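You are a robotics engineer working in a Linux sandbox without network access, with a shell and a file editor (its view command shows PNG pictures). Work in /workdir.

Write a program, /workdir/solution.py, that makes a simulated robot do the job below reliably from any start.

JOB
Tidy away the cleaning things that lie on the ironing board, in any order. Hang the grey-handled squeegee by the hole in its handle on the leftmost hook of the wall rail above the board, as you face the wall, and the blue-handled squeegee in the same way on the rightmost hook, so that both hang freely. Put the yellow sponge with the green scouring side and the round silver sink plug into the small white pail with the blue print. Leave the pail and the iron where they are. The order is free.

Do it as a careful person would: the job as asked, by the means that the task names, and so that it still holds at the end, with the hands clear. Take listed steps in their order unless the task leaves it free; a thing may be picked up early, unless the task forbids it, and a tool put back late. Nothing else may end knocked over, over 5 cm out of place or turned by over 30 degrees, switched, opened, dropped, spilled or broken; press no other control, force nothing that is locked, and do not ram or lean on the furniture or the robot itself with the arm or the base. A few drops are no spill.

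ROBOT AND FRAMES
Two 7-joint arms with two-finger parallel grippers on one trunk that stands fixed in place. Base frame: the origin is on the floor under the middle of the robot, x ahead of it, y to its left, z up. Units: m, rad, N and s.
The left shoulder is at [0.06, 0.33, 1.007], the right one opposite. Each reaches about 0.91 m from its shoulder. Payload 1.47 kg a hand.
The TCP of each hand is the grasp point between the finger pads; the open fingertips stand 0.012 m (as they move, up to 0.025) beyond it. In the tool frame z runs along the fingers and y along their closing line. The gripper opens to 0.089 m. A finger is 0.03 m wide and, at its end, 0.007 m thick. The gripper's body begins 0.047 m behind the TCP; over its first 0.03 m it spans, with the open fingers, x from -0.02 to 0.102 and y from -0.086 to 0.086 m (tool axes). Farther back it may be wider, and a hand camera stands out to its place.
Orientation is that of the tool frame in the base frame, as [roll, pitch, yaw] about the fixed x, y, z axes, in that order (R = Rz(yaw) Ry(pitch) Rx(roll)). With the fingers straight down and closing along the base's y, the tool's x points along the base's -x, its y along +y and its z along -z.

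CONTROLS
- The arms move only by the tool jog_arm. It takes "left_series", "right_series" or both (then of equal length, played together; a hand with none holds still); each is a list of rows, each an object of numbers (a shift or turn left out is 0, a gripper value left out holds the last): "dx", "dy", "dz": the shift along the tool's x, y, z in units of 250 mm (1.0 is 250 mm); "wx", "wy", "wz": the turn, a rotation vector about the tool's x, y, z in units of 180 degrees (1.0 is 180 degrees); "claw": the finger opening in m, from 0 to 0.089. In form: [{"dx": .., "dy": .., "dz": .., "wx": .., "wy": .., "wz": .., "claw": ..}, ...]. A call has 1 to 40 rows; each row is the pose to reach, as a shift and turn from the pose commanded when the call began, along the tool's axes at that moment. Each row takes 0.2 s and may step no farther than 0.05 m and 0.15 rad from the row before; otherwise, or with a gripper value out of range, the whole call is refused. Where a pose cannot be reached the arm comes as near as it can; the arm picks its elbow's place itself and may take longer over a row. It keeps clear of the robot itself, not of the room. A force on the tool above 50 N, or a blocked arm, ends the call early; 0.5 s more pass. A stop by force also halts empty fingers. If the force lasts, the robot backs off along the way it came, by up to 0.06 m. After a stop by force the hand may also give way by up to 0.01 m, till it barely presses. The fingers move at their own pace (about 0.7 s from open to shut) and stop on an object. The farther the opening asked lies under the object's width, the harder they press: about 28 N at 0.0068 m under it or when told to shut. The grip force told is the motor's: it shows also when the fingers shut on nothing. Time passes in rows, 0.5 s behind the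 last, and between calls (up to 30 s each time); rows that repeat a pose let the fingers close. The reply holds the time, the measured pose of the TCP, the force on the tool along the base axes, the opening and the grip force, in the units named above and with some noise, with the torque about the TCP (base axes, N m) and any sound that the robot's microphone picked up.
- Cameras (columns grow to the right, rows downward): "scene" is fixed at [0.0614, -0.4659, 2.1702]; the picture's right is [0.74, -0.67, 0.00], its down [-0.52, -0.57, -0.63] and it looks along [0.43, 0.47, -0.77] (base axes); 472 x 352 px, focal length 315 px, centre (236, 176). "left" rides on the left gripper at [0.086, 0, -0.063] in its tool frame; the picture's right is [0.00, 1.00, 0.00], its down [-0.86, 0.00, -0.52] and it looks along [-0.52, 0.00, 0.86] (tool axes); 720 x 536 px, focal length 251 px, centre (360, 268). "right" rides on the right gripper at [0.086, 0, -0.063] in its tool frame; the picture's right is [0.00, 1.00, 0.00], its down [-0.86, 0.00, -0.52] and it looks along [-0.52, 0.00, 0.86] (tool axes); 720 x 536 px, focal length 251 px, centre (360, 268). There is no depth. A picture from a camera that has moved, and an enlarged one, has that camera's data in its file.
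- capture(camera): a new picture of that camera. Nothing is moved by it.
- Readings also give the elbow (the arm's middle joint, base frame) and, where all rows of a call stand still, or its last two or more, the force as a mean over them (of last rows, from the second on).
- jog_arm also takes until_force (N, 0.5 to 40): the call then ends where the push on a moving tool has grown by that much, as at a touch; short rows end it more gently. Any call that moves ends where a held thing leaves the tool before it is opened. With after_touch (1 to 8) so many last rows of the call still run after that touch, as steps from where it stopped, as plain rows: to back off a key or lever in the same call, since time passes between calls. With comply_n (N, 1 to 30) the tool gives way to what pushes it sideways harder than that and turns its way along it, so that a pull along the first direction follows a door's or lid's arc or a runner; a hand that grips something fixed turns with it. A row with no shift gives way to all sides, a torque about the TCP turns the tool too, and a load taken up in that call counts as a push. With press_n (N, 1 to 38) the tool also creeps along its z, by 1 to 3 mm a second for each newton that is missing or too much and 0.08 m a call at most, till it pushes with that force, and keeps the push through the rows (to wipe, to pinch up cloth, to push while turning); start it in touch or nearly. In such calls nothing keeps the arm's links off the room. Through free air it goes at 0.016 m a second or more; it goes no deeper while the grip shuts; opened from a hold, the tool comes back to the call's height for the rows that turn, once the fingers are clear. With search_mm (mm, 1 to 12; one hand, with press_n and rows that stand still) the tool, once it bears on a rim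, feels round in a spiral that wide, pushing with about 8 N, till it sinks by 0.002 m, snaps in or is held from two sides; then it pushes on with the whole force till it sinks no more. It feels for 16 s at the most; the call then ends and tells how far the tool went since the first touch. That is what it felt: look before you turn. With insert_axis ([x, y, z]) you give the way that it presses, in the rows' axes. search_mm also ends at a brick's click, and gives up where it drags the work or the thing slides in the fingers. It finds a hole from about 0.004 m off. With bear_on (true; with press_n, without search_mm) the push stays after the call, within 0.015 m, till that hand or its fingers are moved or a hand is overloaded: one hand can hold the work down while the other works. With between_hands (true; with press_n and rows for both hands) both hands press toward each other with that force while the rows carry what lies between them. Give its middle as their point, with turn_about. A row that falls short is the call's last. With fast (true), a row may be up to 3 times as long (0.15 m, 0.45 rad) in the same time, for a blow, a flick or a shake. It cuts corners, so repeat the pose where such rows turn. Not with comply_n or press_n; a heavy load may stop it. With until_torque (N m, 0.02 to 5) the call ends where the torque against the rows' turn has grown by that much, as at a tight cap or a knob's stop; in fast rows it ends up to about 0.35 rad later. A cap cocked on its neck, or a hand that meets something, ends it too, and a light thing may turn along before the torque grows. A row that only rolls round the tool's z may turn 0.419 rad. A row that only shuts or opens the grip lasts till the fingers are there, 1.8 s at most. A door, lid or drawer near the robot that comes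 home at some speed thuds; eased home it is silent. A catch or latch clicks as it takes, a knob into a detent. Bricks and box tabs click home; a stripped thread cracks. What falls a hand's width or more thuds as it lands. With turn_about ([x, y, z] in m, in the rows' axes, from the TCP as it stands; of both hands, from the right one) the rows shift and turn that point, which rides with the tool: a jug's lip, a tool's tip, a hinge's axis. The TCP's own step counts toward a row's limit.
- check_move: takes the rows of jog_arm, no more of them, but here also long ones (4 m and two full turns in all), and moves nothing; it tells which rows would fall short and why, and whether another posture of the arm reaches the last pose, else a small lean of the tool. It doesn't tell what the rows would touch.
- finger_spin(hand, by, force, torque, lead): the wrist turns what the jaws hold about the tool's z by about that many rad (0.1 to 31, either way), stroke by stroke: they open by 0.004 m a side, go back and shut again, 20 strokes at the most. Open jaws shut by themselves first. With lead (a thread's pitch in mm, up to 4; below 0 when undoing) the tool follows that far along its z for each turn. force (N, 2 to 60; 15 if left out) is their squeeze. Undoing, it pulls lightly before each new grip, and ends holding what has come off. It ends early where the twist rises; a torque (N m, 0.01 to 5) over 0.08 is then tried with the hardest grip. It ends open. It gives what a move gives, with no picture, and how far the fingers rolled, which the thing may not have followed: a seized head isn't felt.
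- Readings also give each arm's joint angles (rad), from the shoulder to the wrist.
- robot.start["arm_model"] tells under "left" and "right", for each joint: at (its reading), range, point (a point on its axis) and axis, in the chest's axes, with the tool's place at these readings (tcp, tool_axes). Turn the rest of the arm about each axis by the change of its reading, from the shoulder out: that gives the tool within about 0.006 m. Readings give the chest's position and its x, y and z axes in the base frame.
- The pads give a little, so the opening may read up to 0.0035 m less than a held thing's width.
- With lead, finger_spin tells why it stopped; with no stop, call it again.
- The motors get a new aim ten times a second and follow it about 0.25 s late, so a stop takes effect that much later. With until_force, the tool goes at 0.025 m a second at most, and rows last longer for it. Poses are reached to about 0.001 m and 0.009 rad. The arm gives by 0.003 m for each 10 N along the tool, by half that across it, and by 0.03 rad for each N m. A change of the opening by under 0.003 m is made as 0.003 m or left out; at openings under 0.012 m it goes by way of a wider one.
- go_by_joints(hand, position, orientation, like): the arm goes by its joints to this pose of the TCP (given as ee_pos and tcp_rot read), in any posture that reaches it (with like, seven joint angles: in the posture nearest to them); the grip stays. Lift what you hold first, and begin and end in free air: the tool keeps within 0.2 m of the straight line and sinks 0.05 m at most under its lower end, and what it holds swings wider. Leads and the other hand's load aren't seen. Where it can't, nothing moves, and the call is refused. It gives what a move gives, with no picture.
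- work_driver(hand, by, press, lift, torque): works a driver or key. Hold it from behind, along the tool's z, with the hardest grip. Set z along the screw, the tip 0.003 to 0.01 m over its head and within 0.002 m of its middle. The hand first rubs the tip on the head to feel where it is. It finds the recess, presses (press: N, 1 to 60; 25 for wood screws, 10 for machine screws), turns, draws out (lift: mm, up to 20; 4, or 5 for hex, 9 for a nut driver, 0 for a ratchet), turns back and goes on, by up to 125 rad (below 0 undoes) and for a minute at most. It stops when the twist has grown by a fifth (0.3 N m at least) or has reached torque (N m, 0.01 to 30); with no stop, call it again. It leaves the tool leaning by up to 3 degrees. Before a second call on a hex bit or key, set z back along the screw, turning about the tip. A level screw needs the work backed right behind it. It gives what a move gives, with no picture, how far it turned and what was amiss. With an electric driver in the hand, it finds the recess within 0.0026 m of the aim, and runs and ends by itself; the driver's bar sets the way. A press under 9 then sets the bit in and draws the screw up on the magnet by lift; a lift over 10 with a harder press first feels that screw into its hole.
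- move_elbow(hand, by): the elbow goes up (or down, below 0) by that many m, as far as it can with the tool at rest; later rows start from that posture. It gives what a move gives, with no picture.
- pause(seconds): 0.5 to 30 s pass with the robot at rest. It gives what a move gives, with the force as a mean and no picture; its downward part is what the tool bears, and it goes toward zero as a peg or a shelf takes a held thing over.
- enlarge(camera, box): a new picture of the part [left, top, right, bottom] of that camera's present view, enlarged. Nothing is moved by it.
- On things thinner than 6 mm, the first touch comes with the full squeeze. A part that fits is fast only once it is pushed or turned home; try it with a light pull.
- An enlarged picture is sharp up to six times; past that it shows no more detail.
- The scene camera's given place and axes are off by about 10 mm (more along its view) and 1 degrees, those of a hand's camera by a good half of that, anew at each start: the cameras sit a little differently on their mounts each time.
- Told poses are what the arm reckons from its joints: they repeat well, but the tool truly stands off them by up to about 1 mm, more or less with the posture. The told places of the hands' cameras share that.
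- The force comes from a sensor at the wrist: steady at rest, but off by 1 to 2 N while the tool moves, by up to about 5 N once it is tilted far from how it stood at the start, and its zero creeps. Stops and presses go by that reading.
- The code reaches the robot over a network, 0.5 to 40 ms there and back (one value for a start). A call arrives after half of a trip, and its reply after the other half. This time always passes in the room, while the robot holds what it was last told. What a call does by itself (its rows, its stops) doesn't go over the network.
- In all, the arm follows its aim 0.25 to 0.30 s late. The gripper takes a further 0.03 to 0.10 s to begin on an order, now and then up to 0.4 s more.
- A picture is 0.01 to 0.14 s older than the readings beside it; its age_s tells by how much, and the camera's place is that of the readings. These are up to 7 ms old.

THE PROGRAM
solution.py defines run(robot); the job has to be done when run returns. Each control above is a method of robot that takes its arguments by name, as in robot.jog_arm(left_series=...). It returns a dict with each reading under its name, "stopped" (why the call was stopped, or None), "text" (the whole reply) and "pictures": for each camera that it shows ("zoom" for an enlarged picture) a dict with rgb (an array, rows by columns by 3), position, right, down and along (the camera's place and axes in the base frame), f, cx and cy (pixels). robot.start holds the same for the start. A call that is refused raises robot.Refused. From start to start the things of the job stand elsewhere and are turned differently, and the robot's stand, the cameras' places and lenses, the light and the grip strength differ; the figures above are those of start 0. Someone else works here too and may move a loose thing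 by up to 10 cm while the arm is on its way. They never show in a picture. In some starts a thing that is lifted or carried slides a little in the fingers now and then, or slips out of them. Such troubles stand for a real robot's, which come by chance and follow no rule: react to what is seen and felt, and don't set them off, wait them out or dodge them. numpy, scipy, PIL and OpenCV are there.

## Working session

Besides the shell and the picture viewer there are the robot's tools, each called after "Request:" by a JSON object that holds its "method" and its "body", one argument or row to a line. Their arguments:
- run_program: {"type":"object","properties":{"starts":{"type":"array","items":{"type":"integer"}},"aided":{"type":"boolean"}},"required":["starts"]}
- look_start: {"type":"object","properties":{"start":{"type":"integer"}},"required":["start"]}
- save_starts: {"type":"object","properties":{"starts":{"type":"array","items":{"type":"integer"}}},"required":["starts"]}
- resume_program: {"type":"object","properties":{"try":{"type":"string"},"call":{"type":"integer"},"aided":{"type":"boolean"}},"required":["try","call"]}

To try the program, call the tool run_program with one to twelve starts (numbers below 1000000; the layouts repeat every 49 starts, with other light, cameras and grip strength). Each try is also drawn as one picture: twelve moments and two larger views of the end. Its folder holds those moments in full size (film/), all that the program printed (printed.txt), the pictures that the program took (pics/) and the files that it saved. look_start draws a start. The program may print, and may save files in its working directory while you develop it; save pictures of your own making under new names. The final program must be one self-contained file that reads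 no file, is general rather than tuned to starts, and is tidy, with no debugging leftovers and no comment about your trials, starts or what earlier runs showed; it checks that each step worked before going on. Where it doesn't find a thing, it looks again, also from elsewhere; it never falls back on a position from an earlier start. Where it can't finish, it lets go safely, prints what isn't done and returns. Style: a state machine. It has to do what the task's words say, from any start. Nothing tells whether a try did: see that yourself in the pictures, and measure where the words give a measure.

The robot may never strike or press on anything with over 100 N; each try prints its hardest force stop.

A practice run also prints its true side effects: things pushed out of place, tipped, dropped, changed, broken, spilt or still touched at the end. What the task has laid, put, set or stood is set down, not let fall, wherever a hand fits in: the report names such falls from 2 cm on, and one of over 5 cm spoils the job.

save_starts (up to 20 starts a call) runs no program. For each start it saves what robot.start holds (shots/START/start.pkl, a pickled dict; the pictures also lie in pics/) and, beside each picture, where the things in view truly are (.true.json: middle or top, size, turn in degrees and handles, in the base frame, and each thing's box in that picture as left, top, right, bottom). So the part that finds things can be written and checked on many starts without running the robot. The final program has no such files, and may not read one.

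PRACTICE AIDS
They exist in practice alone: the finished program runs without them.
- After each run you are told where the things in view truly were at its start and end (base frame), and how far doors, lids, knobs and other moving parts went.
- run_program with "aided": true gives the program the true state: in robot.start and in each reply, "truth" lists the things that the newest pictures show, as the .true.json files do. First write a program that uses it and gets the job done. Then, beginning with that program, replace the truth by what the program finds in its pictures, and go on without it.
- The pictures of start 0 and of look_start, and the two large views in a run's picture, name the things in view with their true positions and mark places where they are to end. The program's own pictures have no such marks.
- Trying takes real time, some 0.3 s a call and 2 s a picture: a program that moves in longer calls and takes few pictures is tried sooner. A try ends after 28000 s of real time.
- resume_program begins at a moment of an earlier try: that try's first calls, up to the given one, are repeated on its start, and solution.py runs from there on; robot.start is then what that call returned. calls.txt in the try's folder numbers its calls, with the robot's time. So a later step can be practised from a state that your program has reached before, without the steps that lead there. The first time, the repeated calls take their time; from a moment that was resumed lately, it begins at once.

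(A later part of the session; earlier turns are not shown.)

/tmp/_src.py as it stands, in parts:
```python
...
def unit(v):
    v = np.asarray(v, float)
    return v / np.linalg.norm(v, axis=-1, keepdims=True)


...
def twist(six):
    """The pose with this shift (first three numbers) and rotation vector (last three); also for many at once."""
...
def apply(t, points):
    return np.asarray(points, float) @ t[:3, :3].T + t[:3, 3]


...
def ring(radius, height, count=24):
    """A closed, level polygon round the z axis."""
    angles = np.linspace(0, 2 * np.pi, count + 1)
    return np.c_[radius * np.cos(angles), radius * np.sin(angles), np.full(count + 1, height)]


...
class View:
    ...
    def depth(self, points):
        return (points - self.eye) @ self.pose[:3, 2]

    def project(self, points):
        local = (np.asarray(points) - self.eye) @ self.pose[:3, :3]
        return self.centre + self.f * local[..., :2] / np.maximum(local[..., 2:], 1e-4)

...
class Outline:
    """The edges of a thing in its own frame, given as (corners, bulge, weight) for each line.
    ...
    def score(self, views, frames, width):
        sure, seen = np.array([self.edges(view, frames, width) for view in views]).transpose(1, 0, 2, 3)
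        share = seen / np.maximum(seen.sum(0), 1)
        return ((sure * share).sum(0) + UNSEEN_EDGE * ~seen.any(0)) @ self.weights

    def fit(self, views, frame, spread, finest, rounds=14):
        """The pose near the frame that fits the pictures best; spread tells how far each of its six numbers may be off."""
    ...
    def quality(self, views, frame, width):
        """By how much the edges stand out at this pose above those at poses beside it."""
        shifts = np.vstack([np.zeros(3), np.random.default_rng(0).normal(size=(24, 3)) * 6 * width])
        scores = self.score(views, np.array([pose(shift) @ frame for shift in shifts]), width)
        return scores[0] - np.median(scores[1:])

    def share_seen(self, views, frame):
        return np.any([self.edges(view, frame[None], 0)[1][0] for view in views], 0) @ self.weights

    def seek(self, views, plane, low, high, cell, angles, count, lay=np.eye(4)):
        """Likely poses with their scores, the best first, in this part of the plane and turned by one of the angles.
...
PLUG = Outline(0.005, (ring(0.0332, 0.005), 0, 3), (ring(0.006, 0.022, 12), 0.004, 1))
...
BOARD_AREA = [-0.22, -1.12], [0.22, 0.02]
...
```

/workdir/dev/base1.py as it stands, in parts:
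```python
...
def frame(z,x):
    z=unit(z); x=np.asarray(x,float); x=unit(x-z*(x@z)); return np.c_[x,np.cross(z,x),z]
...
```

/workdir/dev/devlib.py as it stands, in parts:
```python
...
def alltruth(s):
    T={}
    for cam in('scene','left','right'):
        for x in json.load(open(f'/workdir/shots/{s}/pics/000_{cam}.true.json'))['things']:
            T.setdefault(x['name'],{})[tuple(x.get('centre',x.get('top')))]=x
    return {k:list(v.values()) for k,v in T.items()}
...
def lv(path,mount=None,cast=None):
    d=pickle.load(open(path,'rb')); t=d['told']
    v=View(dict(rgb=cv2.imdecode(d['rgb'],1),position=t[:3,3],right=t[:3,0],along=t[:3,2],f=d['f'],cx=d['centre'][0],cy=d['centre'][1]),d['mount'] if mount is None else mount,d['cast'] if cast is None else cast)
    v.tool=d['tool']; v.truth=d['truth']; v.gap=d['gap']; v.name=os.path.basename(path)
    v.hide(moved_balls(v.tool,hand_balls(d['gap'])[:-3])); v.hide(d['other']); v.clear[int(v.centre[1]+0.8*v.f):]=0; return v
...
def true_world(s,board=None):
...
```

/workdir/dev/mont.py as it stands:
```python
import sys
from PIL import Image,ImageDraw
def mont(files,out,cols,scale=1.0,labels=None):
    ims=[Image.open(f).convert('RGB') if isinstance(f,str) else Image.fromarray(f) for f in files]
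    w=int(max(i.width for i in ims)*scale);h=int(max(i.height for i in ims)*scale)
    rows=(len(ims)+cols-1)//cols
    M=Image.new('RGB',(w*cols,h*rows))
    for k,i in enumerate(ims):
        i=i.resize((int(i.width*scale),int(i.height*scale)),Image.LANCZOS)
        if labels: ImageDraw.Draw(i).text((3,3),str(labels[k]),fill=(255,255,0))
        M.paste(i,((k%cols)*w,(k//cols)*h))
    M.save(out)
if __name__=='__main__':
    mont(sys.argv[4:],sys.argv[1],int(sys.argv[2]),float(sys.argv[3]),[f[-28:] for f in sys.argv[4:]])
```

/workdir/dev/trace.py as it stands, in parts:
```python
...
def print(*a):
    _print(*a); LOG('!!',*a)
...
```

```bash
cd /workdir && cat parts/p8* dev/devlib.py dev/vv.py dev/t_plan.py; ls runs; head -150 runs/022_start39/log.txt
```

```text
# ---------------------------------------------------------------- planning

Plan = collections.namedtuple("Plan", "cost thing arm grip options place")
HOVER = 0.15
RELEASE = 0.009

# The way of a hole on to its hook, in the hook's frame: x and z of the hole (mm) and the squeegee's tilt (degrees).
# Over the hook's tip the hole has to be nearly upright, so the first tilts count from a small entry tilt.
ENTRY_ROWS = [(-45, 32, 7), (-18.7, 32, 5), (-18.5, 26, 4), (-17.7, 22, 2), (-16.9, 17.5, 1), (-15.8, 14, 0), (-15, 10.9, 0)]
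SWING_ROWS = [(-14.6, 9.8, 24), (-13.8, 8.2, 32), (-12.9, 6.3, 40), (-11.8, 3.8, 50), (-10, 2, 60), (-8.5, 1.2, 66),
              (-6.5, 0.3, 74), (-4.5, -0.5, 82)]
SIGHT_SIDES = (0.07, 0, -0.07)
BACK_OFF = 0.08

# A style of hanging: the entry tilt, the spin about the hole that eases the reach, and the tilt when letting go.
Style = collections.namedtuple("Style", "entry spin last cost")
STYLES = [Style(entry, spin, last, (entry - 8) / 25 + abs(spin) / 70 + (82 - last) / 40)
          for entry in (8, 14, 20) for spin in (0, 18, -18, 36, -36) for last in (82, 66)]


def at_hook(hook, place, tilt, spin):
    fade = np.clip((65 - tilt) / 40, 0, 1)
    return hook @ pose(place) @ turn(-np.radians(tilt) * Y) @ turn(np.radians(spin * fade) * Z)


def sighting_poses(hook, style):
    """Poses of the squeegee from which the hand's camera sees the hook."""
    return [at_hook(hook, [-0.065, side, -0.02], 30, style.spin) for side in SIGHT_SIDES]


def threading_poses(hook, style):
    last = next(row for row in SWING_ROWS if row[2] == style.last)
    rows = [(x, z, style.entry + tilt) for x, z, tilt in ENTRY_ROWS] + [min(row, last) for row in SWING_ROWS]
    return [at_hook(hook, np.array([x, 0, z]) / 1000, tilt, style.spin) for x, z, tilt in rows]


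def hanging_path(hook, style, grip_pose):
    """The tool's whole path at the hook: sighting, threading and backing off."""
    poses = threading_poses(hook, style)
    return np.array(sighting_poses(hook, style) + poses + [pose(-BACK_OFF * hook[:3, 0]) @ poses[-1]]) @ grip_pose


def descent(target):
    return [pose(height * Z) @ target for height in np.linspace(HOVER, 0, 5)]


def pail_poses(world, thing, grip):
    """Tool poses that bring the thing deep into the pail with the hand clear of its wall, and their costs."""
    load = moved_balls(inverse(grip.pose), thing.shape.balls)
    balls = np.vstack([load, hand_balls(grip.width + RELEASE)])
    support = PAIL_FLOOR + world.plug.done * PLUG_HEIGHT + world.sponge.done * SPONGE_SIZE[2]
    falls, shifts = np.arange(0.05, -0.001, -0.002), np.arange(-0.03, 0.031, 0.003)
    found = []
    for lean in range(-12, 43, 6):
        x, y, z, radius = moved_balls(leaning(lean), balls).T
        lowest = support - (z - radius)[:len(load)].min()
        below_rim = PAIL_HEIGHT - (z + lowest + np.r_[np.arange(0.12, 0.05, -0.01), falls][:, None, None])
        wall = PAIL_RADIUS - 0.002 - PAIL_TAPER * np.maximum(below_rim, 0)
        room = (np.hypot(np.maximum(wall - np.hypot(x + shifts[:, None], y), 0), np.minimum(below_rim, 0)) - radius).min(-1)
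        room = np.minimum.accumulate(room)[-len(falls):]
        tilt = np.arccos(np.clip((leaning(lean) @ inverse(grip.pose))[2, 2], -1, 1))
        cost = np.where(room > 0.003, 50 * falls[:, None] + 80 * np.maximum(0.01 - room, 0) + tilt, np.inf)
        i, j = np.unravel_index(cost.argmin(), cost.shape)
        found.append((cost[i, j], pose([shifts[j], 0, lowest + falls[i]]) @ leaning(lean)))
    found = [one for one in sorted(found, key=lambda one: one[0])[:3] if np.isfinite(one[0])]
    return [(cost, world.pail.frame @ turn(angle * Z) @ tool)
            for cost, tool in found for angle in np.radians(np.arange(0, 360, 30))]


def goal_ways(world, thing, grip):
    """Paths on which a hand with this grip brings the thing where it belongs, and their costs."""
    if thing.hook is None:
        return [(cost, descent(tool)) for cost, tool in pail_poses(world, thing, grip)]
    return [(style.cost, hanging_path(world.hook(thing), style, grip.pose)) for style in STYLES]


def goal_obstacles(world, thing):
    return world.down_to(world.pail) if thing.hook is None else world.aloft()


def best_of_each(options, keys):
    """The least cost for each key that has an option."""
    return {keys[option.index]: option.cost for option in options[::-1]}


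def useful_grips(world, arm, thing):
    """The grips with which this arm gets the thing to its goal; their costs include that way's."""
    grips = thing.shape.grips if thing.hook is None else HANGING_GRIPS
    ways = [(k, cost, path) for k, grip in enumerate(grips) for cost, path in goal_ways(world, thing, grip)]
    if not ways:
        return []
    keys, costs, paths = zip(*ways)
    options = arm.options(paths, goal_obstacles(world, thing), hand_balls(grips[0].width), costs, 2000)
    return [grips[k]._replace(cost=grips[k].cost + cost) for k, cost in best_of_each(options, keys).items()]


def pick_options(world, arm, thing, frames, grips):
    """Options to go down to the thing in one of these poses; an option's index counts the grips within the poses."""
    if not len(frames) or not grips:
        return []
    paths = [descent(frame @ grip.pose) for frame in frames for grip in grips]
    costs = [grip.cost for _ in frames for grip in grips]
    return arm.options(paths, world.down_to(thing), hand_balls(grips[0].opening), costs, 1500)


def plan_direct(world, thing, useful):
    """A plan to take the thing from where it lies to its goal, or None."""
    plans = []
    for arm, grips in useful.items():
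        options = pick_options(world, arm, thing, [thing.frame], grips)
        if options:
            best = options[0]
            plans.append(Plan(best.cost, thing, arm, grips[best.index], [o for o in options if o.index == best.index], None))
    return min(plans, key=lambda plan: plan.cost, default=None)


def plan_shift(world, thing, useful, random):
    """A plan to lay the thing elsewhere on the board, so that it can be taken to its goal from there, or None."""
    places = world.free_places(thing)
    places = places[random.permutation(len(places))[:400]]
    worth = np.full(len(places), np.inf)
    for arm, grips in useful.items():
        for option in pick_options(world, arm, thing, places, grips):
            worth[option.index // len(grips)] = min(worth[option.index // len(grips)], option.cost)
    order = [k for k in np.argsort(worth)[:40] if np.isfinite(worth[k])]
    plans = []
    for arm in useful:
        options = pick_options(world, arm, thing, [thing.frame], thing.shape.grips)
        picks = best_of_each(options, range(len(thing.shape.grips)))
        keys = list(picks)
        grips = [thing.shape.grips[k]._replace(cost=picks[k]) for k in keys]
        for put in pick_options(world, arm, thing, places[order], grips):
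            place, k = order[put.index // len(keys)], keys[put.index % len(keys)]
            plans.append(Plan(put.cost + 2 * worth[place], thing, arm, thing.shape.grips[k],
                              [o for o in options if o.index == k], places[place]))
    return min(plans, key=lambda plan: plan.cost, default=None)
import sys,glob,pickle,json,time,os
sys.path.insert(0,'/workdir/dev')
from mont import mont
src=''.join(open(f).read() for f in sorted(glob.glob('/workdir/parts/p[1-9]*.py')))+'\nnp.set_printoptions(precision=4,suppress=True,linewidth=200)\nfrom PIL import Image\n'
open('/tmp/_src.py','w').write(src)
exec(compile(src,'/tmp/_src.py','exec'))
_View=View
def View(p,mount=None,cast=0.0): return _View(p,np.zeros(6) if mount is None else mount,cast)
def loadv(path,mount=None):
    d=pickle.load(open(path,'rb')); t=d['told']
    v=View(dict(rgb=d['rgb'],position=t[:3,3],right=t[:3,0],along=t[:3,2],f=d['f'],cx=d['centre'][0],cy=d['centre'][1]),d.get('mount') if mount is None else mount); v.extra=d['extra']; v.tool=d.get('tool'); v.clear=d.get('clear',v.clear); return v
def shot(s):
    d=pickle.load(open(f'/workdir/shots/{s}/start.pkl','rb')); t=json.load(open(f'/workdir/shots/{s}/pics/000_scene.true.json'))['things']
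    return d,t
class Fake:
    class Refused(Exception): pass
    def __init__(s,start,truth=None):
        s.start=dict(start); s.start['truth']=truth; s.kin={h:Kinematics(start,h) for h in HANDS}; s.q={h:s.kin[h].rest.copy() for h in HANDS}; s.gap={h:0.089 for h in HANDS}; s.calls=0; s.travelled=0; s.log=[]
        s.cam={h:inverse(s.kin[h].tool)@View(start['pictures'][h]).told for h in HANDS}
    def rep(s):
        s.calls+=1; r=dict(stopped=None,pictures={},clock=0,truth=s.start['truth'])
        for h in HANDS:
            T=s.kin[h].tool_pose(s.q[h])[0]; r[h+'_ee_pos']=T[:3,3].tolist(); r[h+'_tcp_rot']=Rotation.from_matrix(T[:3,:3]).as_euler('xyz').tolist()
            r[h+'_joint angles']=s.q[h].tolist(); r[h+'_finger_gap']=s.gap[h]; r[h+'_ft_force']=[0,0,0]; r[h+'_ft_torque']=[0,0,0]
        return r
    def jog_arm(s,left_series=None,right_series=None,**kw):
        for h,rows in(('left',left_series),('right',right_series)):
            if not rows: continue
            T0=s.kin[h].tool_pose(s.q[h])[0]
            for r in rows:
                T=T0@twist(np.array([r.get(k,0) for k in('dx','dy','dz','wx','wy','wz')])*[.25,.25,.25,np.pi,np.pi,np.pi])
                q,ok=s.kin[h].solve(T,s.q[h][None],15,0.0); s.q[h]=q[0]
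                if not ok[0]: print('fake: row short',h)
                if 'claw' in r: s.gap[h]=max(r['claw'],0.027)
        return s.rep()
    def go_by_joints(s,hand,position,orientation,like):
        s.travelled+=np.linalg.norm((s.q[hand]-like)*JOINT_WEIGHTS); s.q[hand]=np.array(like); return s.rep()
    def pause(s,seconds): return s.rep()
    def pic(s,h):
        T=s.kin[h].tool_pose(s.q[h])[0]@s.cam[h]; return dict(s.start['pictures'][h],position=T[:3,3],right=T[:3,0],down=T[:3,1],along=T[:3,2])
    def capture(s,camera): return dict(s.rep(),pictures={camera:s.pic(camera)})
    def enlarge(s,camera,box): return dict(s.rep(),pictures={'zoom':s.pic(camera)})

def alltruth(s):
    T={}
    for cam in('scene','left','right'):
        for x in json.load(open(f'/workdir/shots/{s}/pics/000_{cam}.true.json'))['things']:
            T.setdefault(x['name'],{})[tuple(x.get('centre',x.get('top')))]=x
    return {k:list(v.values()) for k,v in T.items()}
def startviews(d):
    out=[]
    for h in HANDS:
        T=pose(d[h+'_ee_pos'],Rotation.from_euler('xyz',d[h+'_tcp_rot']).as_matrix())
        out.append(View(d['pictures'][h]).hide(moved_balls(T,hand_balls(0.089)[:-3])))
    return out
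def draw(view,outline,frame,im=None,col=(255,0,0)):
    im=view.rgb.copy() if im is None else im
    p=apply(frame,outline.points); side=unit(np.cross(p-view.eye,outline.tangents@frame[:3,:3].T))
    for u in view.project(p+side*outline.bulges[:,None]):
        if np.abs(u).max()<5000: cv2.circle(im,(int(u[0]),int(u[1])),1,col,-1)
    return im

def note(*a): print('  #',*a)
def lv(path,mount=None,cast=None):
    d=pickle.load(open(path,'rb')); t=d['told']
    v=View(dict(rgb=cv2.imdecode(d['rgb'],1),position=t[:3,3],right=t[:3,0],along=t[:3,2],f=d['f'],cx=d['centre'][0],cy=d['centre'][1]),d['mount'] if mount is None else mount,d['cast'] if cast is None else cast)
    v.tool=d['tool']; v.truth=d['truth']; v.gap=d['gap']; v.name=os.path.basename(path)
    v.hide(moved_balls(v.tool,hand_balls(d['gap'])[:-3])); v.hide(d['other']); v.clear[int(v.centre[1]+0.8*v.f):]=0; return v
class TR:
    def found(*a): pass
    def save(*a): pass
def true_world(s,board=None):
    T=alltruth(s); b=pickle.load(open('/workdir/dev/boards.pkl','rb'))[s].copy(); b[2,3]=0.879; w=World(b)
    L=T.get('left laundry hook rail hook'); R=T.get('right laundry hook rail hook')
    yaw=np.radians((L or R)[0]['yaw']+90); l=np.array(L[0]['top']) if L else np.array(R[0]['top'])+0.5*heading(yaw+np.pi/2)
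    w.rail=level(l,yaw)
    for th,n in((w.pail,'yogurt pail'),(w.plug,'plug'),(w.sponge,'sponge')): x=T[n][0]; th.frame=level([*x['centre'][:2],.879],np.radians(x['yaw']))
    sq=sorted(T['squeegee'],key=lambda x:-apply(inverse(b),x['centre'])[1])
    for th,x in zip(w.things[2:],sq): th.frame=level([*x['centre'][:2],.893],np.radians(x['yaw']-90))@pose([0.078,0,0])
    return w
from devlib import *
# vv.py run cols scale n1 n2 ...
r=glob.glob(f'runs/{sys.argv[1]}*')[0]; ims=[];L=[]
for n in sys.argv[4:]:
    f=glob.glob(f'{r}/v{int(n):03d}*')[0]; v=lv(f); im=v.rgb.copy(); im[v.clear==0]=im[v.clear==0]//4*3+np.array([40,0,0],np.uint8)
    d=pickle.load(open(f,'rb'))
    if d.get('held') is not None and v.f>300: draw(v,HANDLE,v.tool@d['held'],im)
    ims.append(im); L.append(v.name)
mont(ims,'view/a.png',int(sys.argv[2]),float(sys.argv[3]),L)
from devlib import *
for s in eval(sys.argv[1]):
    d,t=shot(s); rig=Rig(Fake(d,t)); w=true_world(s); out=f'{s:2d}'; t0=time.time(); shifts=0
    while shifts<4:
        todo=[th for th in w.things if not th.done]; plan=None; U={}
        if not todo: break
        for th in todo:
            if th is w.sponge and not w.plug.done: continue
            U[th]={a:useful_grips(w,a,th) for a in rig.arms.values()}; plan=plan_direct(w,th,U[th])
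            if plan: break
        if not plan:
            for th in U:
                plan=plan_shift(w,th,U[th],rig.random)
                if plan: break
        if not plan: out+=' STUCK '+str([(th.name,[len(g) for g in U[th].values()]) for th in U]); break
        lean=np.degrees(np.arctan2(plan.grip.pose[2,0],abs(plan.grip.pose[2,2])))
        out+=' | %s%s %s %.0f c%.1f'%('SHIFT ' if plan.place is not None else '',plan.thing.name[:4],plan.arm.hand[0],lean,plan.cost)
        if plan.place is None: plan.thing.done=True; plan.thing.lying=False
        else: plan.thing.frame=plan.place; shifts+=1
    print(out,'%.0fs'%(time.time()-t0),flush=True)
004_start0
005_start22
006_start22
006_start39
007_start22
008_start39
009_start39
010_start39
011_start39
012_start39
013_start39
014_start39
015_start39
016_start39
017_start39
018_start39
019_start39
020_start18
020_start19
020_start23
020_start30
020_start41
020_start8
021_start39
021_start6
022_start39
    view 1
    view 2
> find_board t=0 call 0
> set_up t=0 call 0
> calibrate t=0 call 0
    view 3
    view 4
    view 5
    view 6
  # calibration 290 6 [ -6.5   0.4   5.6  -6.9   5.    4.7 878.5] 0.22
> set_up t=19 call 15
> find_rail t=19 call 15
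    view 7
    view 8
  # rail [0.28 0.24 0.23 0.06 0.24 0.07 0.22 0.24 0.21 0.21 0.2  0.19 0.05 0.06 0.19 0.2  0.06 0.06]
> set_up t=27 call 22
> calibrate t=38 call 26
    view 9
    view 10
    view 11
    view 12
  # calibration 646 6 [  0.3  -2.9   0.7  -3.4  14.  -18.4 879.1] 0.15
> set_up t=59 call 42
> survey t=59 call 42
    view 13
    view 14
    view 15
    view 16
    found pail q0.33 [ 0.4166 -0.0888] -0 searched
    found blue squeegee q0.28 [ 0.3137 -0.3914] -91 searched
    found grey squeegee q0.25 [0.3312 0.2124] 162 searched
    found sponge q0.40 [ 0.2624 -0.0222] 89 searched
    found sink plug q0.22 [ 0.26   -0.1362] -0 searched
> choose t=84 call 61
> approach t=84 call 61 sink plug left lean 18 cost 1.1 
> align t=108 call 69
    view 17
    found pail q0.21 [ 0.4125 -0.0892] -0 searched
    found blue squeegee q0.34 [ 0.3142 -0.392 ] -91 
    found grey squeegee q0.15 [0.3305 0.2097] 162 
    found sponge q0.32 [ 0.262 -0.024] 89 searched
    found sink plug q0.23 [ 0.2603 -0.1366] -0 searched
    view 18
    found pail q0.00 [ 0.4164 -0.088 ] -0 
    found blue squeegee q0.25 [ 0.3134 -0.3906] -91 
    found grey squeegee q0.00 [0.3322 0.212 ] 163 
    found sponge q0.31 [ 0.2617 -0.024 ] 89 
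    found sink plug q0.24 [ 0.2629 -0.1408] -0 searched
> grasp t=118 call 75
  # gap 0.0201 28.2
> carry t=123 call 79
> go_to_pail t=123 call 79
> put_in_pail t=126 call 80
    view 19
    found pail q0.26 [ 0.4152 -0.089 ] -0 
  # left -0.00013187919029433726 [ 0.   0.2 -0.4]
> check_pail t=139 call 86
    view 20
    found pail q0.44 [ 0.4144 -0.0882] -0 
  # plug in pail [ 0.43  0.07  0.05  0.01  0.07  0.06 -0.01  0.1 ]
> choose t=144 call 90
> approach t=144 call 90 sponge left lean 25 cost 1.2 
> align t=150 call 93
    view 21
    found pail q0.30 [ 0.4157 -0.0893] -0 
    found blue squeegee q0.00 [ 0.3127 -0.3908] -92 
    found grey squeegee q0.00 [0.3276 0.2015] 163 
    found sponge q0.44 [ 0.2622 -0.0223] 90 
    view 22
    found pail q0.00 [ 0.4167 -0.0877] -0 
    found blue squeegee q0.00 [ 0.3139 -0.3882] -90 
    found grey squeegee q0.00 [0.3315 0.2061] 161 
    found sponge q0.44 [ 0.2619 -0.0223] 90 
> grasp t=159 call 99
  # gap 0.0507 2.8
    view 23
> carry t=164 call 104
> go_to_pail t=164 call 104
> put_in_pail t=167 call 106
    view 24
    found pail q0.23 [ 0.4152 -0.0888] -0 
    view 25
  # left -4.620328862636747e-05 [ 0.2  0.3 -0.4]
> check_pail t=180 call 113
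    view 26
    found pail q0.39 [ 0.4156 -0.0882] -0 
  # sponge share 0.6425
> choose t=183 call 116
> approach t=183 call 116 grey squeegee left lean 0 cost 1.9 shift
> align t=196 call 119
    view 27
    found pail q0.00 [ 0.415 -0.081] -0 
    found blue squeegee q0.00 [ 0.3134 -0.3907] -91 
    found grey squeegee q0.34 [0.3326 0.2133] 162 
    view 28
    found pail q0.00 [ 0.4156 -0.0882] -0 
    found blue squeegee q0.00 [ 0.3134 -0.3907] -91 
    found grey squeegee q0.34 [0.3327 0.2129] 162 
> grasp t=205 call 125
  # gap 0.0288 27.9
    view 29
  # handle [-2.6  0.9  0.4  4.1 16.6 -2.7] 0.13
> carry t=210 call 130
> set_down t=210 call 130
    view 30
    found pail q0.26 [ 0.415  -0.0882] -0 
    found blue squeegee q0.00 [ 0.3134 -0.3907] -91 
    view 31
  # handle [-2.8 -0.2 -1.1  5.5 11.8 -1. ] 0.08
!! set_down: the hole of the grey squeegee is not seen
> recover t=216 call 135
> carry t=218 call 136
> set_down t=218 call 136
    view 32
    found pail q0.26 [ 0.4147 -0.0884] -0 
    found blue squeegee q0.00 [ 0.3134 -0.3907] -91 
    view 33
  # handle [ 0.2  0.6 -2.1  5.  13.  -2.7] 0.07
!! set_down: the hole of the grey squeegee is not seen
> recover t=222 call 140
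> carry t=223 call 141
> set_down t=223 call 141
    view 34
    found pail q0.26 [ 0.4148 -0.0883] -0 
    found blue squeegee q0.00 [ 0.3134 -0.3907] -91 
    view 35
  # handle [ 0.7  0.6 -2.2  1.  15.7 -2.7] 0.07
!! set_down: the hole of the grey squeegee is not seen
> recover t=227 call 145
> carry t=228 call 146
> set_down t=228 call 146
    view 36
    found pail q0.25 [ 0.4148 -0.0883] -0 
    found blue squeegee q0.00 [ 0.3134 -0.3907] -91 
    view 37
  # handle [ 0.2  0.5 -2.   6.5 26.6 -2.5] 0.09
!! set_down: the hole of the grey squeegee is not seen
> recover t=232 call 150
> carry t=234 call 151
> set_down t=234 call 151
    view 38
    found pail q0.25 [ 0.4146 -0.0884] -0 
    found blue squeegee q0.00 [ 0.3134 -0.3907] -91 
    view 39
  # handle [-0.3  0.5 -1.8 10.7 33.5 -2.2] 0.07
!! set_down: the hole of the grey squeegee is not seen
> recover t=238 call 155
> carry t=239 call 156
> set_down t=239 call 156
    view 40
```

```bash
cd /workdir && cat dev/mont.py && python dev/vv.py 022 3 0.75 17 18 19 27 28 29
```

```text
import sys
from PIL import Image,ImageDraw
def mont(files,out,cols,scale=1.0,labels=None):
    ims=[Image.open(f).convert('RGB') if isinstance(f,str) else Image.fromarray(f) for f in files]
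    w=int(max(i.width for i in ims)*scale);h=int(max(i.height for i in ims)*scale)
    rows=(len(ims)+cols-1)//cols
    M=Image.new('RGB',(w*cols,h*rows))
    for k,i in enumerate(ims):
        i=i.resize((int(i.width*scale),int(i.height*scale)),Image.LANCZOS)
        if labels: ImageDraw.Draw(i).text((3,3),str(labels[k]),fill=(255,255,0))
        M.paste(i,((k%cols)*w,(k//cols)*h))
    M.save(out)
if __name__=='__main__':
    mont(sys.argv[4:],sys.argv[1],int(sys.argv[2]),float(sys.argv[3]),[f[-28:] for f in sys.argv[4:]])
```

View /workdir/view/a.png

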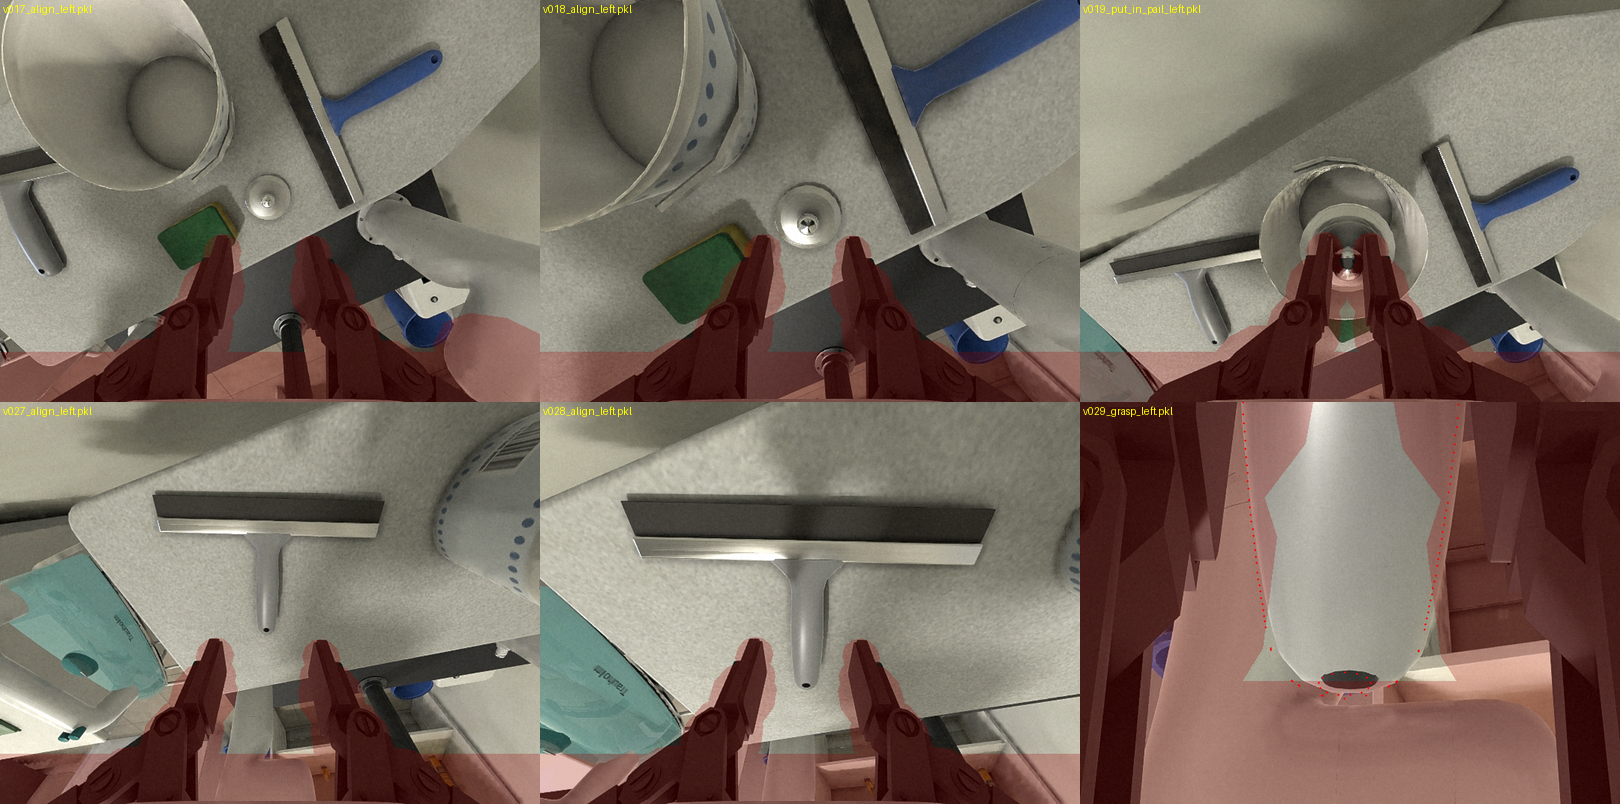

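```bash
cd /workdir && cat > dev/t9.py <<'E'
from devlib import *
w=true_world(39); print(w.plug.frame[:3,3]); print(alltruth(39)['plug'])
ims=[]
for n in (13,14,17,18):
    v=lv(glob.glob(f'runs/022*/v{n:03d}*')[0])
    c=v.project(w.plug.frame[:3,3]+[0,0,0.01]); r=int(0.055*v.f/v.depth(w.plug.frame[:3,3]))
    if not(r<c[0]<720-r and r<c[1]<536-r): print('out',n); continue
    x0,y0=int(c[0]-r),int(c[1]-r); s=400/(2*r)
    im=cv2.resize(v.rgb[y0:y0+2*r,x0:x0+2*r],(400,400),interpolation=cv2.INTER_CUBIC); ims.append(im.copy())
    f=PLUG.fit([v],w.plug.frame,[0.004,0.004,0,0,0,0],0.0012,9); print(n,(f-w.plug.frame)[:3,3]*1000,PLUG.quality([v],f,0.0012),PLUG.quality([v],w.plug.frame,0.0012))
    for fr,col in((w.plug.frame,(0,255,0)),(f,(255,0,0))):
        p=apply(fr,PLUG.points); side=unit(np.cross(p-v.eye,PLUG.tangents@fr[:3,:3].T))
        for u in (v.project(p+side*PLUG.bulges[:,None])-[x0,y0])*s: cv2.circle(im,(int(u[0]),int(u[1])),2,col,-1)
    ims.append(im)
mont(ims,'view/a.png',4,1)
E
python dev/t9.py
```

```text
[ 0.26  -0.136  0.879]
[{'name': 'plug', 'centre': [0.26, -0.136, 0.893], 'size': [0.068, 0.068, 0.027], 'yaw': -69.0, 'tilt': 0, 'foot_top_z': [0.879, 0.906], 'handles': [[0.26, -0.136, 0.902]], 'box': [476, 97, 527, 153]}]
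13 [0.2057 0.6087 0.    ] 0.30705715032536696 0.29950348658930137
14 [-0.1138 -1.1269  0.    ] 0.28389271686319256 0.22570553052852427
17 [ 0.3091 -1.4435  0.    ] 0.270508050654515 0.22364810039383942
18 [ 3.0631 -4.6074  0.    ] 0.21386853625964308 0.21408881263171387
```

View /workdir/view/a.png

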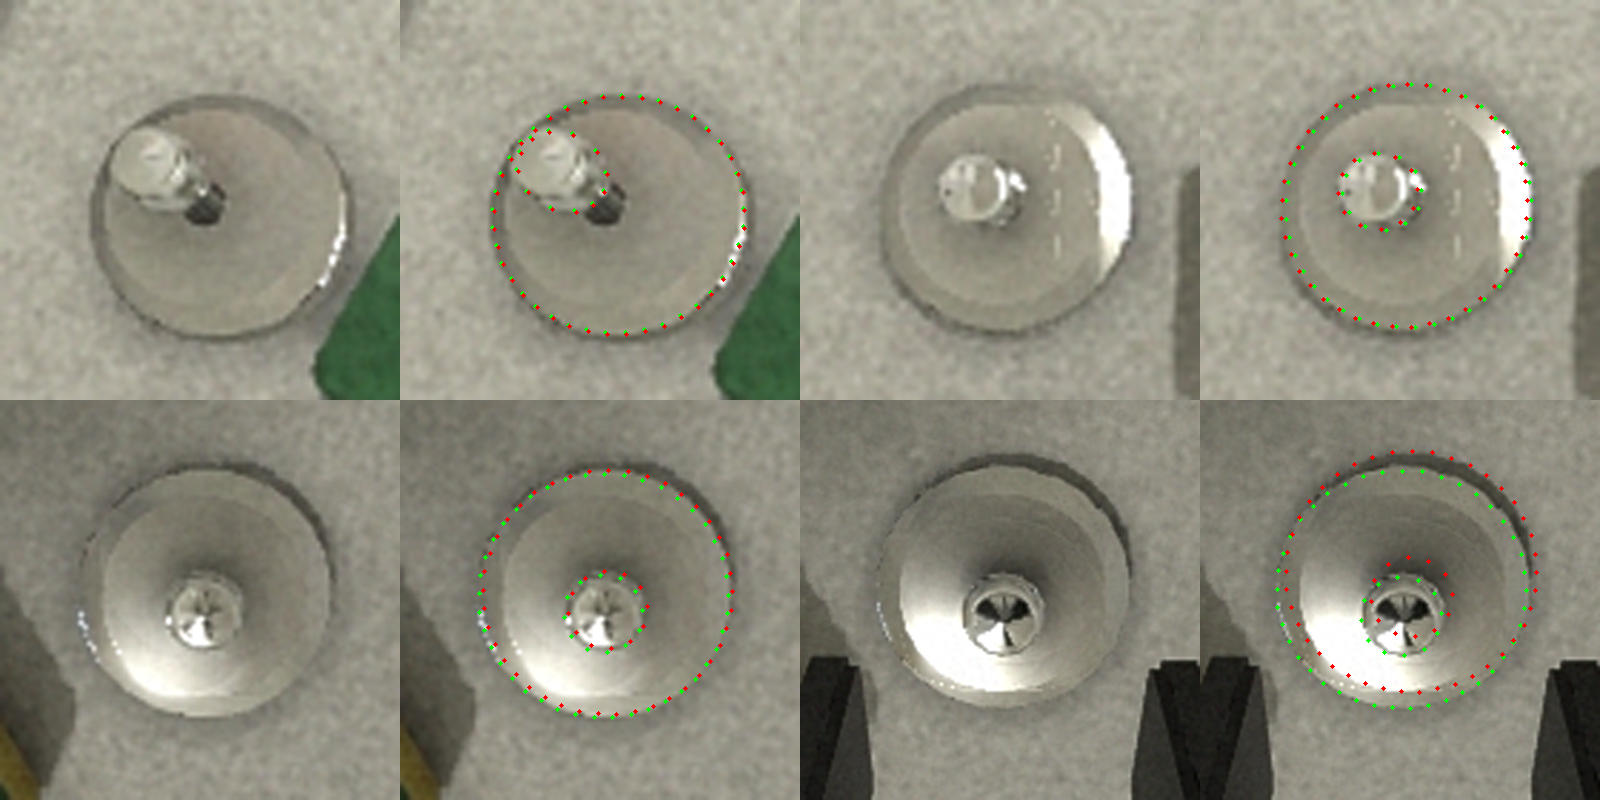

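```bash
cd /workdir && cat dev/t5.py; ls runs/020_start18 | head -40; ls runs/021_start6 runs/021_start39 | head -30
```

```text
from devlib import *
def mk():
    return [Thing('pail',[PAIL_SHAPE],(-9,9),0.0),Thing(BLUE,[SQUEEGEE_SHAPE],(-9,-0.25),0.),Thing(GREY,[SQUEEGEE_SHAPE],(-0.25,0.25),0.),
      Thing('sponge',[sponge_shape(np.array(z)) for z in SPONGE_SIZES],(0.3,9),0.),Thing('plug',[PLUG_SHAPE],(-0.25,0.3),0.)]
def truth_frames(T):
    out={}
    out['pail']=[level([*x['centre'][:2],.879],0) for x in T.get('yogurt pail',[])]
    out['plug']=[level([*x['centre'][:2],.879],0) for x in T.get('plug',[])]
    out['sponge']=[level([*x['centre'][:2],.879],np.radians(x['yaw'])) for x in T.get('sponge',[])]
    out[GREY]=out[BLUE]=[level([*x['centre'][:2],.893],np.radians(x['yaw']-90))@pose([0.0765,0,0]) for x in T.get('squeegee',[])]
    return out
def err(th,TF):
    if th.frame is None or not TF[th.name]: return '--'
    e=min((untwist(inverse(t)@th.frame) for t in TF[th.name]),key=lambda e:np.linalg.norm(e[:2]))
    a=np.degrees(e[5]); a=(a+90)%180-90 if th.name=='sponge' else a
    return '%s q%.2f (%.0f %.0f %.0f)%s'%(th.name[:4],th.quality,e[0]*1e3,e[1]*1e3,a if 's' in th.name else 0,'' if th.shape is th.shapes[0] else 'SHAPE')
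if __name__=='__main__':
  for s in(18,8,41,19,30,23):
    V=[lv(f) for f in sorted(glob.glob(f'runs/020_start{s}/v*survey*.pkl'))]; w=pickle.load(open(f'runs/020_start{s}/world.pkl','rb')); TF=truth_frames(alltruth(s))
    for vs in [V]+[[v] for v in V]:
        th=mk(); others=[]; t=time.time()
        for x in th:
            if x.find(vs,w['board'],others) and x.quality>0.1: others.append(Balls(x.balls()))
        print(s,len(vs),' | '.join(err(x,TF) for x in th),'%.1fs'%(time.time()-t))
calls.txt
film
film.png
pics
printed.txt
solution.py
v001_start_left.pkl
v002_start_right.pkl
v003_cal_right.pkl
v004_cal_right.pkl
v005_cal_right.pkl
v006_cal_right.pkl
v007_rail_right.pkl
v008_rail_right.pkl
v009_survey_right.pkl
v010_survey_right.pkl
v011_cal_left.pkl
v012_cal_left.pkl
v013_cal_left.pkl
v014_cal_left.pkl
v015_survey_left.pkl
v016_survey_left.pkl
world.pkl
runs/021_start39:
film
film.png
log.txt
pics
printed.txt
solution.py
v001_start_left.pkl

runs/021_start6:
film
film.png
log.txt
pics
printed.txt
solution.py
v001_start_left.pkl
```

```bash
cd /workdir && cat > dev/t_plug.py <<'E'
from devlib import *
cands={'old':PLUG,
 'ring1.5,k1':Outline(0.005,(ring(0.0335,0.004),0,3),(ring(0.0272,0.007),0,1.5),(ring(0.006,0.022,12),0.004,1)),
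 'ring1.5,k2':Outline(0.005,(ring(0.0335,0.004),0,3),(ring(0.0272,0.007),0,1.5),(ring(0.006,0.022,12),0.004,2)),
 'ring1,k2':Outline(0.004,(ring(0.0335,0.004),0,3),(ring(0.0272,0.007),0,1),(ring(0.0062,0.023,12),0.004,2)),
 'k2':Outline(0.004,(ring(0.0335,0.004),0,3),(ring(0.0062,0.023,12),0.004,2)),
}
sets=[]
for s in(18,8,41,19,30,23):
    V=[lv(f) for f in sorted(glob.glob(f'runs/020_start{s}/v*survey*.pkl'))]; sets.append((s,V))
    w=true_world(s)
    sets+=[(s,[v]) for v in V if PLUG.share_seen([v],w.plug.frame)>0.9][:2]
sets+=[(39,[lv(glob.glob(f'runs/022*/v{n:03d}*')[0])]) for n in(17,18)]
for name,o in cands.items():
    out=[]
    for s,V in sets:
        w=true_world(s); T=w.plug.frame
        R=[]
        for _,f in o.seek(V,w.board,*BOARD_AREA,0.004,[0],8):
            f=o.fit(V,f,[0.004,0.004,0,0,0,0],0.0012,9); R.append((np.linalg.norm((f-T)[:2,3]),o.quality(V,f,0.0012)))
        good=max([r for r in R if r[0]<0.01],key=lambda r:r[1],default=(0.099,0)); bad=max([r[1] for r in R if r[0]>0.01])
        out.append((good[0]*1e3,good[1],bad))
    out=np.array(out); print(name,'\n err',out[:,0].round(1),'\n q',out[:,1].round(2),'\n bad',out[:,2].round(2),'\n margin',(out[:,1]-out[:,2]).min().round(3),(out[:,1]-out[:,2]).mean().round(3))
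E
python dev/t_plug.py
```

```text
old 
 err [1.2 0.9 1.4 0.2 0.3 0.8 1.2 3.8 1.3 1.1 1.3 1.1 0.8 1.  2.2 0.8 0.8 0.8 6.3 5.6] 
 q [0.25 0.2  0.31 0.27 0.27 0.29 0.24 0.21 0.27 0.29 0.31 0.3  0.23 0.31 0.26 0.3  0.31 0.28 0.19 0.24] 
 bad [0.09 0.11 0.12 0.13 0.14 0.11 0.12 0.1  0.14 0.1  0.12 0.08 0.1  0.13 0.14 0.19 0.14 0.11 0.16 0.15] 
 margin 0.036 0.143
ring1.5,k1 
 err [1.3 1.2 2.1 0.1 6.1 0.3 1.5 0.7 1.9 1.  1.5 0.7 1.  1.2 2.3 0.8 1.1 0.5 0.4 0.5] 
 q [0.19 0.16 0.24 0.25 0.08 0.25 0.23 0.26 0.25 0.23 0.22 0.23 0.18 0.26 0.19 0.24 0.26 0.22 0.21 0.22] 
 bad [0.08 0.09 0.12 0.1  0.12 0.09 0.09 0.1  0.1  0.12 0.08 0.08 0.08 0.1  0.08 0.11 0.1  0.1  0.1  0.1 ] 
 margin -0.037 0.122
ring1.5,k2 
 err [1.2 1.2 1.8 0.1 0.2 0.3 1.5 0.7 1.9 1.  1.4 0.6 1.  1.2 2.3 0.8 1.  0.4 0.7 5.6] 
 q [0.19 0.17 0.23 0.26 0.21 0.24 0.22 0.26 0.24 0.24 0.22 0.23 0.19 0.28 0.2  0.24 0.26 0.23 0.21 0.14] 
 bad [0.1  0.1  0.15 0.09 0.16 0.1  0.09 0.1  0.11 0.1  0.09 0.08 0.08 0.12 0.1  0.11 0.11 0.1  0.13 0.12] 
 margin 0.022 0.116
ring1,k2 
 err [1.5 1.4 1.6 0.3 0.3 0.9 1.4 1.1 1.3 0.9 1.6 0.7 1.4 1.  1.9 0.9 1.1 0.8 0.2 5.5] 
 q [0.19 0.17 0.26 0.25 0.23 0.24 0.23 0.25 0.24 0.23 0.24 0.2  0.21 0.29 0.19 0.25 0.28 0.22 0.22 0.15] 
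 bad [0.1  0.09 0.15 0.11 0.13 0.1  0.06 0.1  0.11 0.07 0.13 0.14 0.08 0.11 0.1  0.1  0.12 0.12 0.13 0.09] 
 margin 0.06 0.12
k2 
 err [1.5 1.  1.5 0.2 0.2 1.1 1.4 4.6 1.2 0.9 1.7 1.7 1.4 1.  3.3 1.  1.1 2.1 6.5 5.7] 
 q [0.24 0.2  0.3  0.27 0.26 0.29 0.24 0.21 0.26 0.27 0.3  0.26 0.24 0.32 0.21 0.28 0.32 0.24 0.21 0.21] 
 bad [0.11 0.1  0.16 0.11 0.11 0.11 0.08 0.11 0.15 0.09 0.15 0.17 0.1  0.13 0.13 0.16 0.16 0.15 0.16 0.13] 
 margin 0.043 0.128
```

```bash
cd /workdir && cat > dev/t_plug2.py <<'E'
from devlib import *
exec(open('dev/t_plug.py').read().split('for name,o in')[0].split('\n',1)[1])
def fit2(self, views, frame, spread, finest, rounds=14, k=0.4):
        random = np.random.default_rng(0)
        spread = np.asarray(spread, float)
        widths = np.geomspace(max(k * spread[:3].max(), finest), finest, rounds - 4)
        mean, cover = np.zeros(6), np.eye(6)
        W=0.8**np.arange(18); W/=W.sum()
        for width in np.r_[widths, [finest] * 4]:
            trials = mean + random.normal(size=(180, 6)) @ np.linalg.cholesky(cover + 1e-9 * np.eye(6)).T
            trials[0] = mean
            scores = self.score(views, frame @ twist(trials * spread), width) - 0.002 * (trials ** 2).sum(1)
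            best = trials[np.argsort(-scores)[:18]]
            mean, cover = W@best, 0.25 * cover + 0.9 * np.cov(best.T)
        return frame @ twist(mean * spread)
for name,o in list(cands.items())[:4]:
    out=[]
    for s,V in sets:
        w=true_world(s); T=w.plug.frame
        R=[]
        for _,f in o.seek(V,w.board,*BOARD_AREA,0.004,[0],8):
            f=fit2(o,V,f,[0.004,0.004,0,0,0,0],0.0012,9,0.3); R.append((np.linalg.norm((f-T)[:2,3]),o.quality(V,f,0.0012)))
        good=max([r for r in R if r[0]<0.01],key=lambda r:r[1],default=(0.099,0)); bad=max([r[1] for r in R if r[0]>0.01])
        out.append((good[0]*1e3,good[1],bad))
    out=np.array(out); print(name,'\n err',out[:,0].round(1),'\n q',out[:,1].round(2),'\n bad',out[:,2].round(2),'\n margin',(out[:,1]-out[:,2]).min().round(3),(out[:,1]-out[:,2]).mean().round(3))
E
python dev/t_plug2.py
```

```text
old 
 err [1.2 0.9 1.4 0.1 0.4 0.8 1.2 0.7 1.3 1.1 1.3 1.2 0.8 1.  2.2 0.8 0.8 0.7 1.2 1.5] 
 q [0.25 0.19 0.31 0.27 0.27 0.29 0.24 0.22 0.27 0.29 0.31 0.3  0.23 0.31 0.26 0.3  0.3  0.3  0.26 0.23] 
 bad [0.09 0.11 0.12 0.13 0.17 0.11 0.12 0.1  0.14 0.1  0.11 0.08 0.12 0.13 0.14 0.19 0.16 0.12 0.15 0.15] 
 margin 0.081 0.143
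ring1.5,k1 
 err [1.3 1.2 2.1 0.1 0.2 0.3 1.5 0.8 2.  1.  1.5 0.7 1.  1.3 2.3 0.8 1.  0.5 0.4 0.5] 
 q [0.19 0.16 0.24 0.25 0.2  0.25 0.23 0.26 0.25 0.23 0.22 0.23 0.18 0.26 0.19 0.24 0.26 0.22 0.21 0.22] 
 bad [0.08 0.09 0.12 0.09 0.12 0.1  0.09 0.1  0.1  0.12 0.08 0.08 0.08 0.1  0.08 0.11 0.1  0.1  0.1  0.1 ] 
 margin 0.069 0.127
ring1.5,k2 
 err [1.2 1.2 1.9 0.1 0.2 0.3 1.5 0.7 1.8 1.  1.4 0.6 1.  1.2 2.3 0.7 1.  0.4 0.7 0.5] 
 q [0.19 0.17 0.23 0.26 0.21 0.24 0.22 0.26 0.24 0.23 0.22 0.23 0.19 0.28 0.2  0.24 0.26 0.23 0.21 0.21] 
 bad [0.1  0.09 0.15 0.09 0.16 0.1  0.08 0.1  0.11 0.11 0.09 0.07 0.11 0.11 0.1  0.11 0.11 0.1  0.13 0.11] 
 margin 0.057 0.119
ring1,k2 
 err [1.5 1.7 1.6 0.2 0.3 0.6 1.4 1.1 1.3 0.9 1.6 0.8 1.4 1.  1.8 0.9 1.1 0.7 0.2 0.7] 
 q [0.19 0.17 0.26 0.25 0.23 0.24 0.23 0.25 0.24 0.23 0.24 0.21 0.2  0.28 0.19 0.25 0.28 0.22 0.22 0.22] 
 bad [0.1  0.1  0.15 0.11 0.13 0.11 0.07 0.1  0.11 0.07 0.13 0.14 0.08 0.11 0.1  0.1  0.12 0.12 0.13 0.09] 
 margin 0.068 0.123
```

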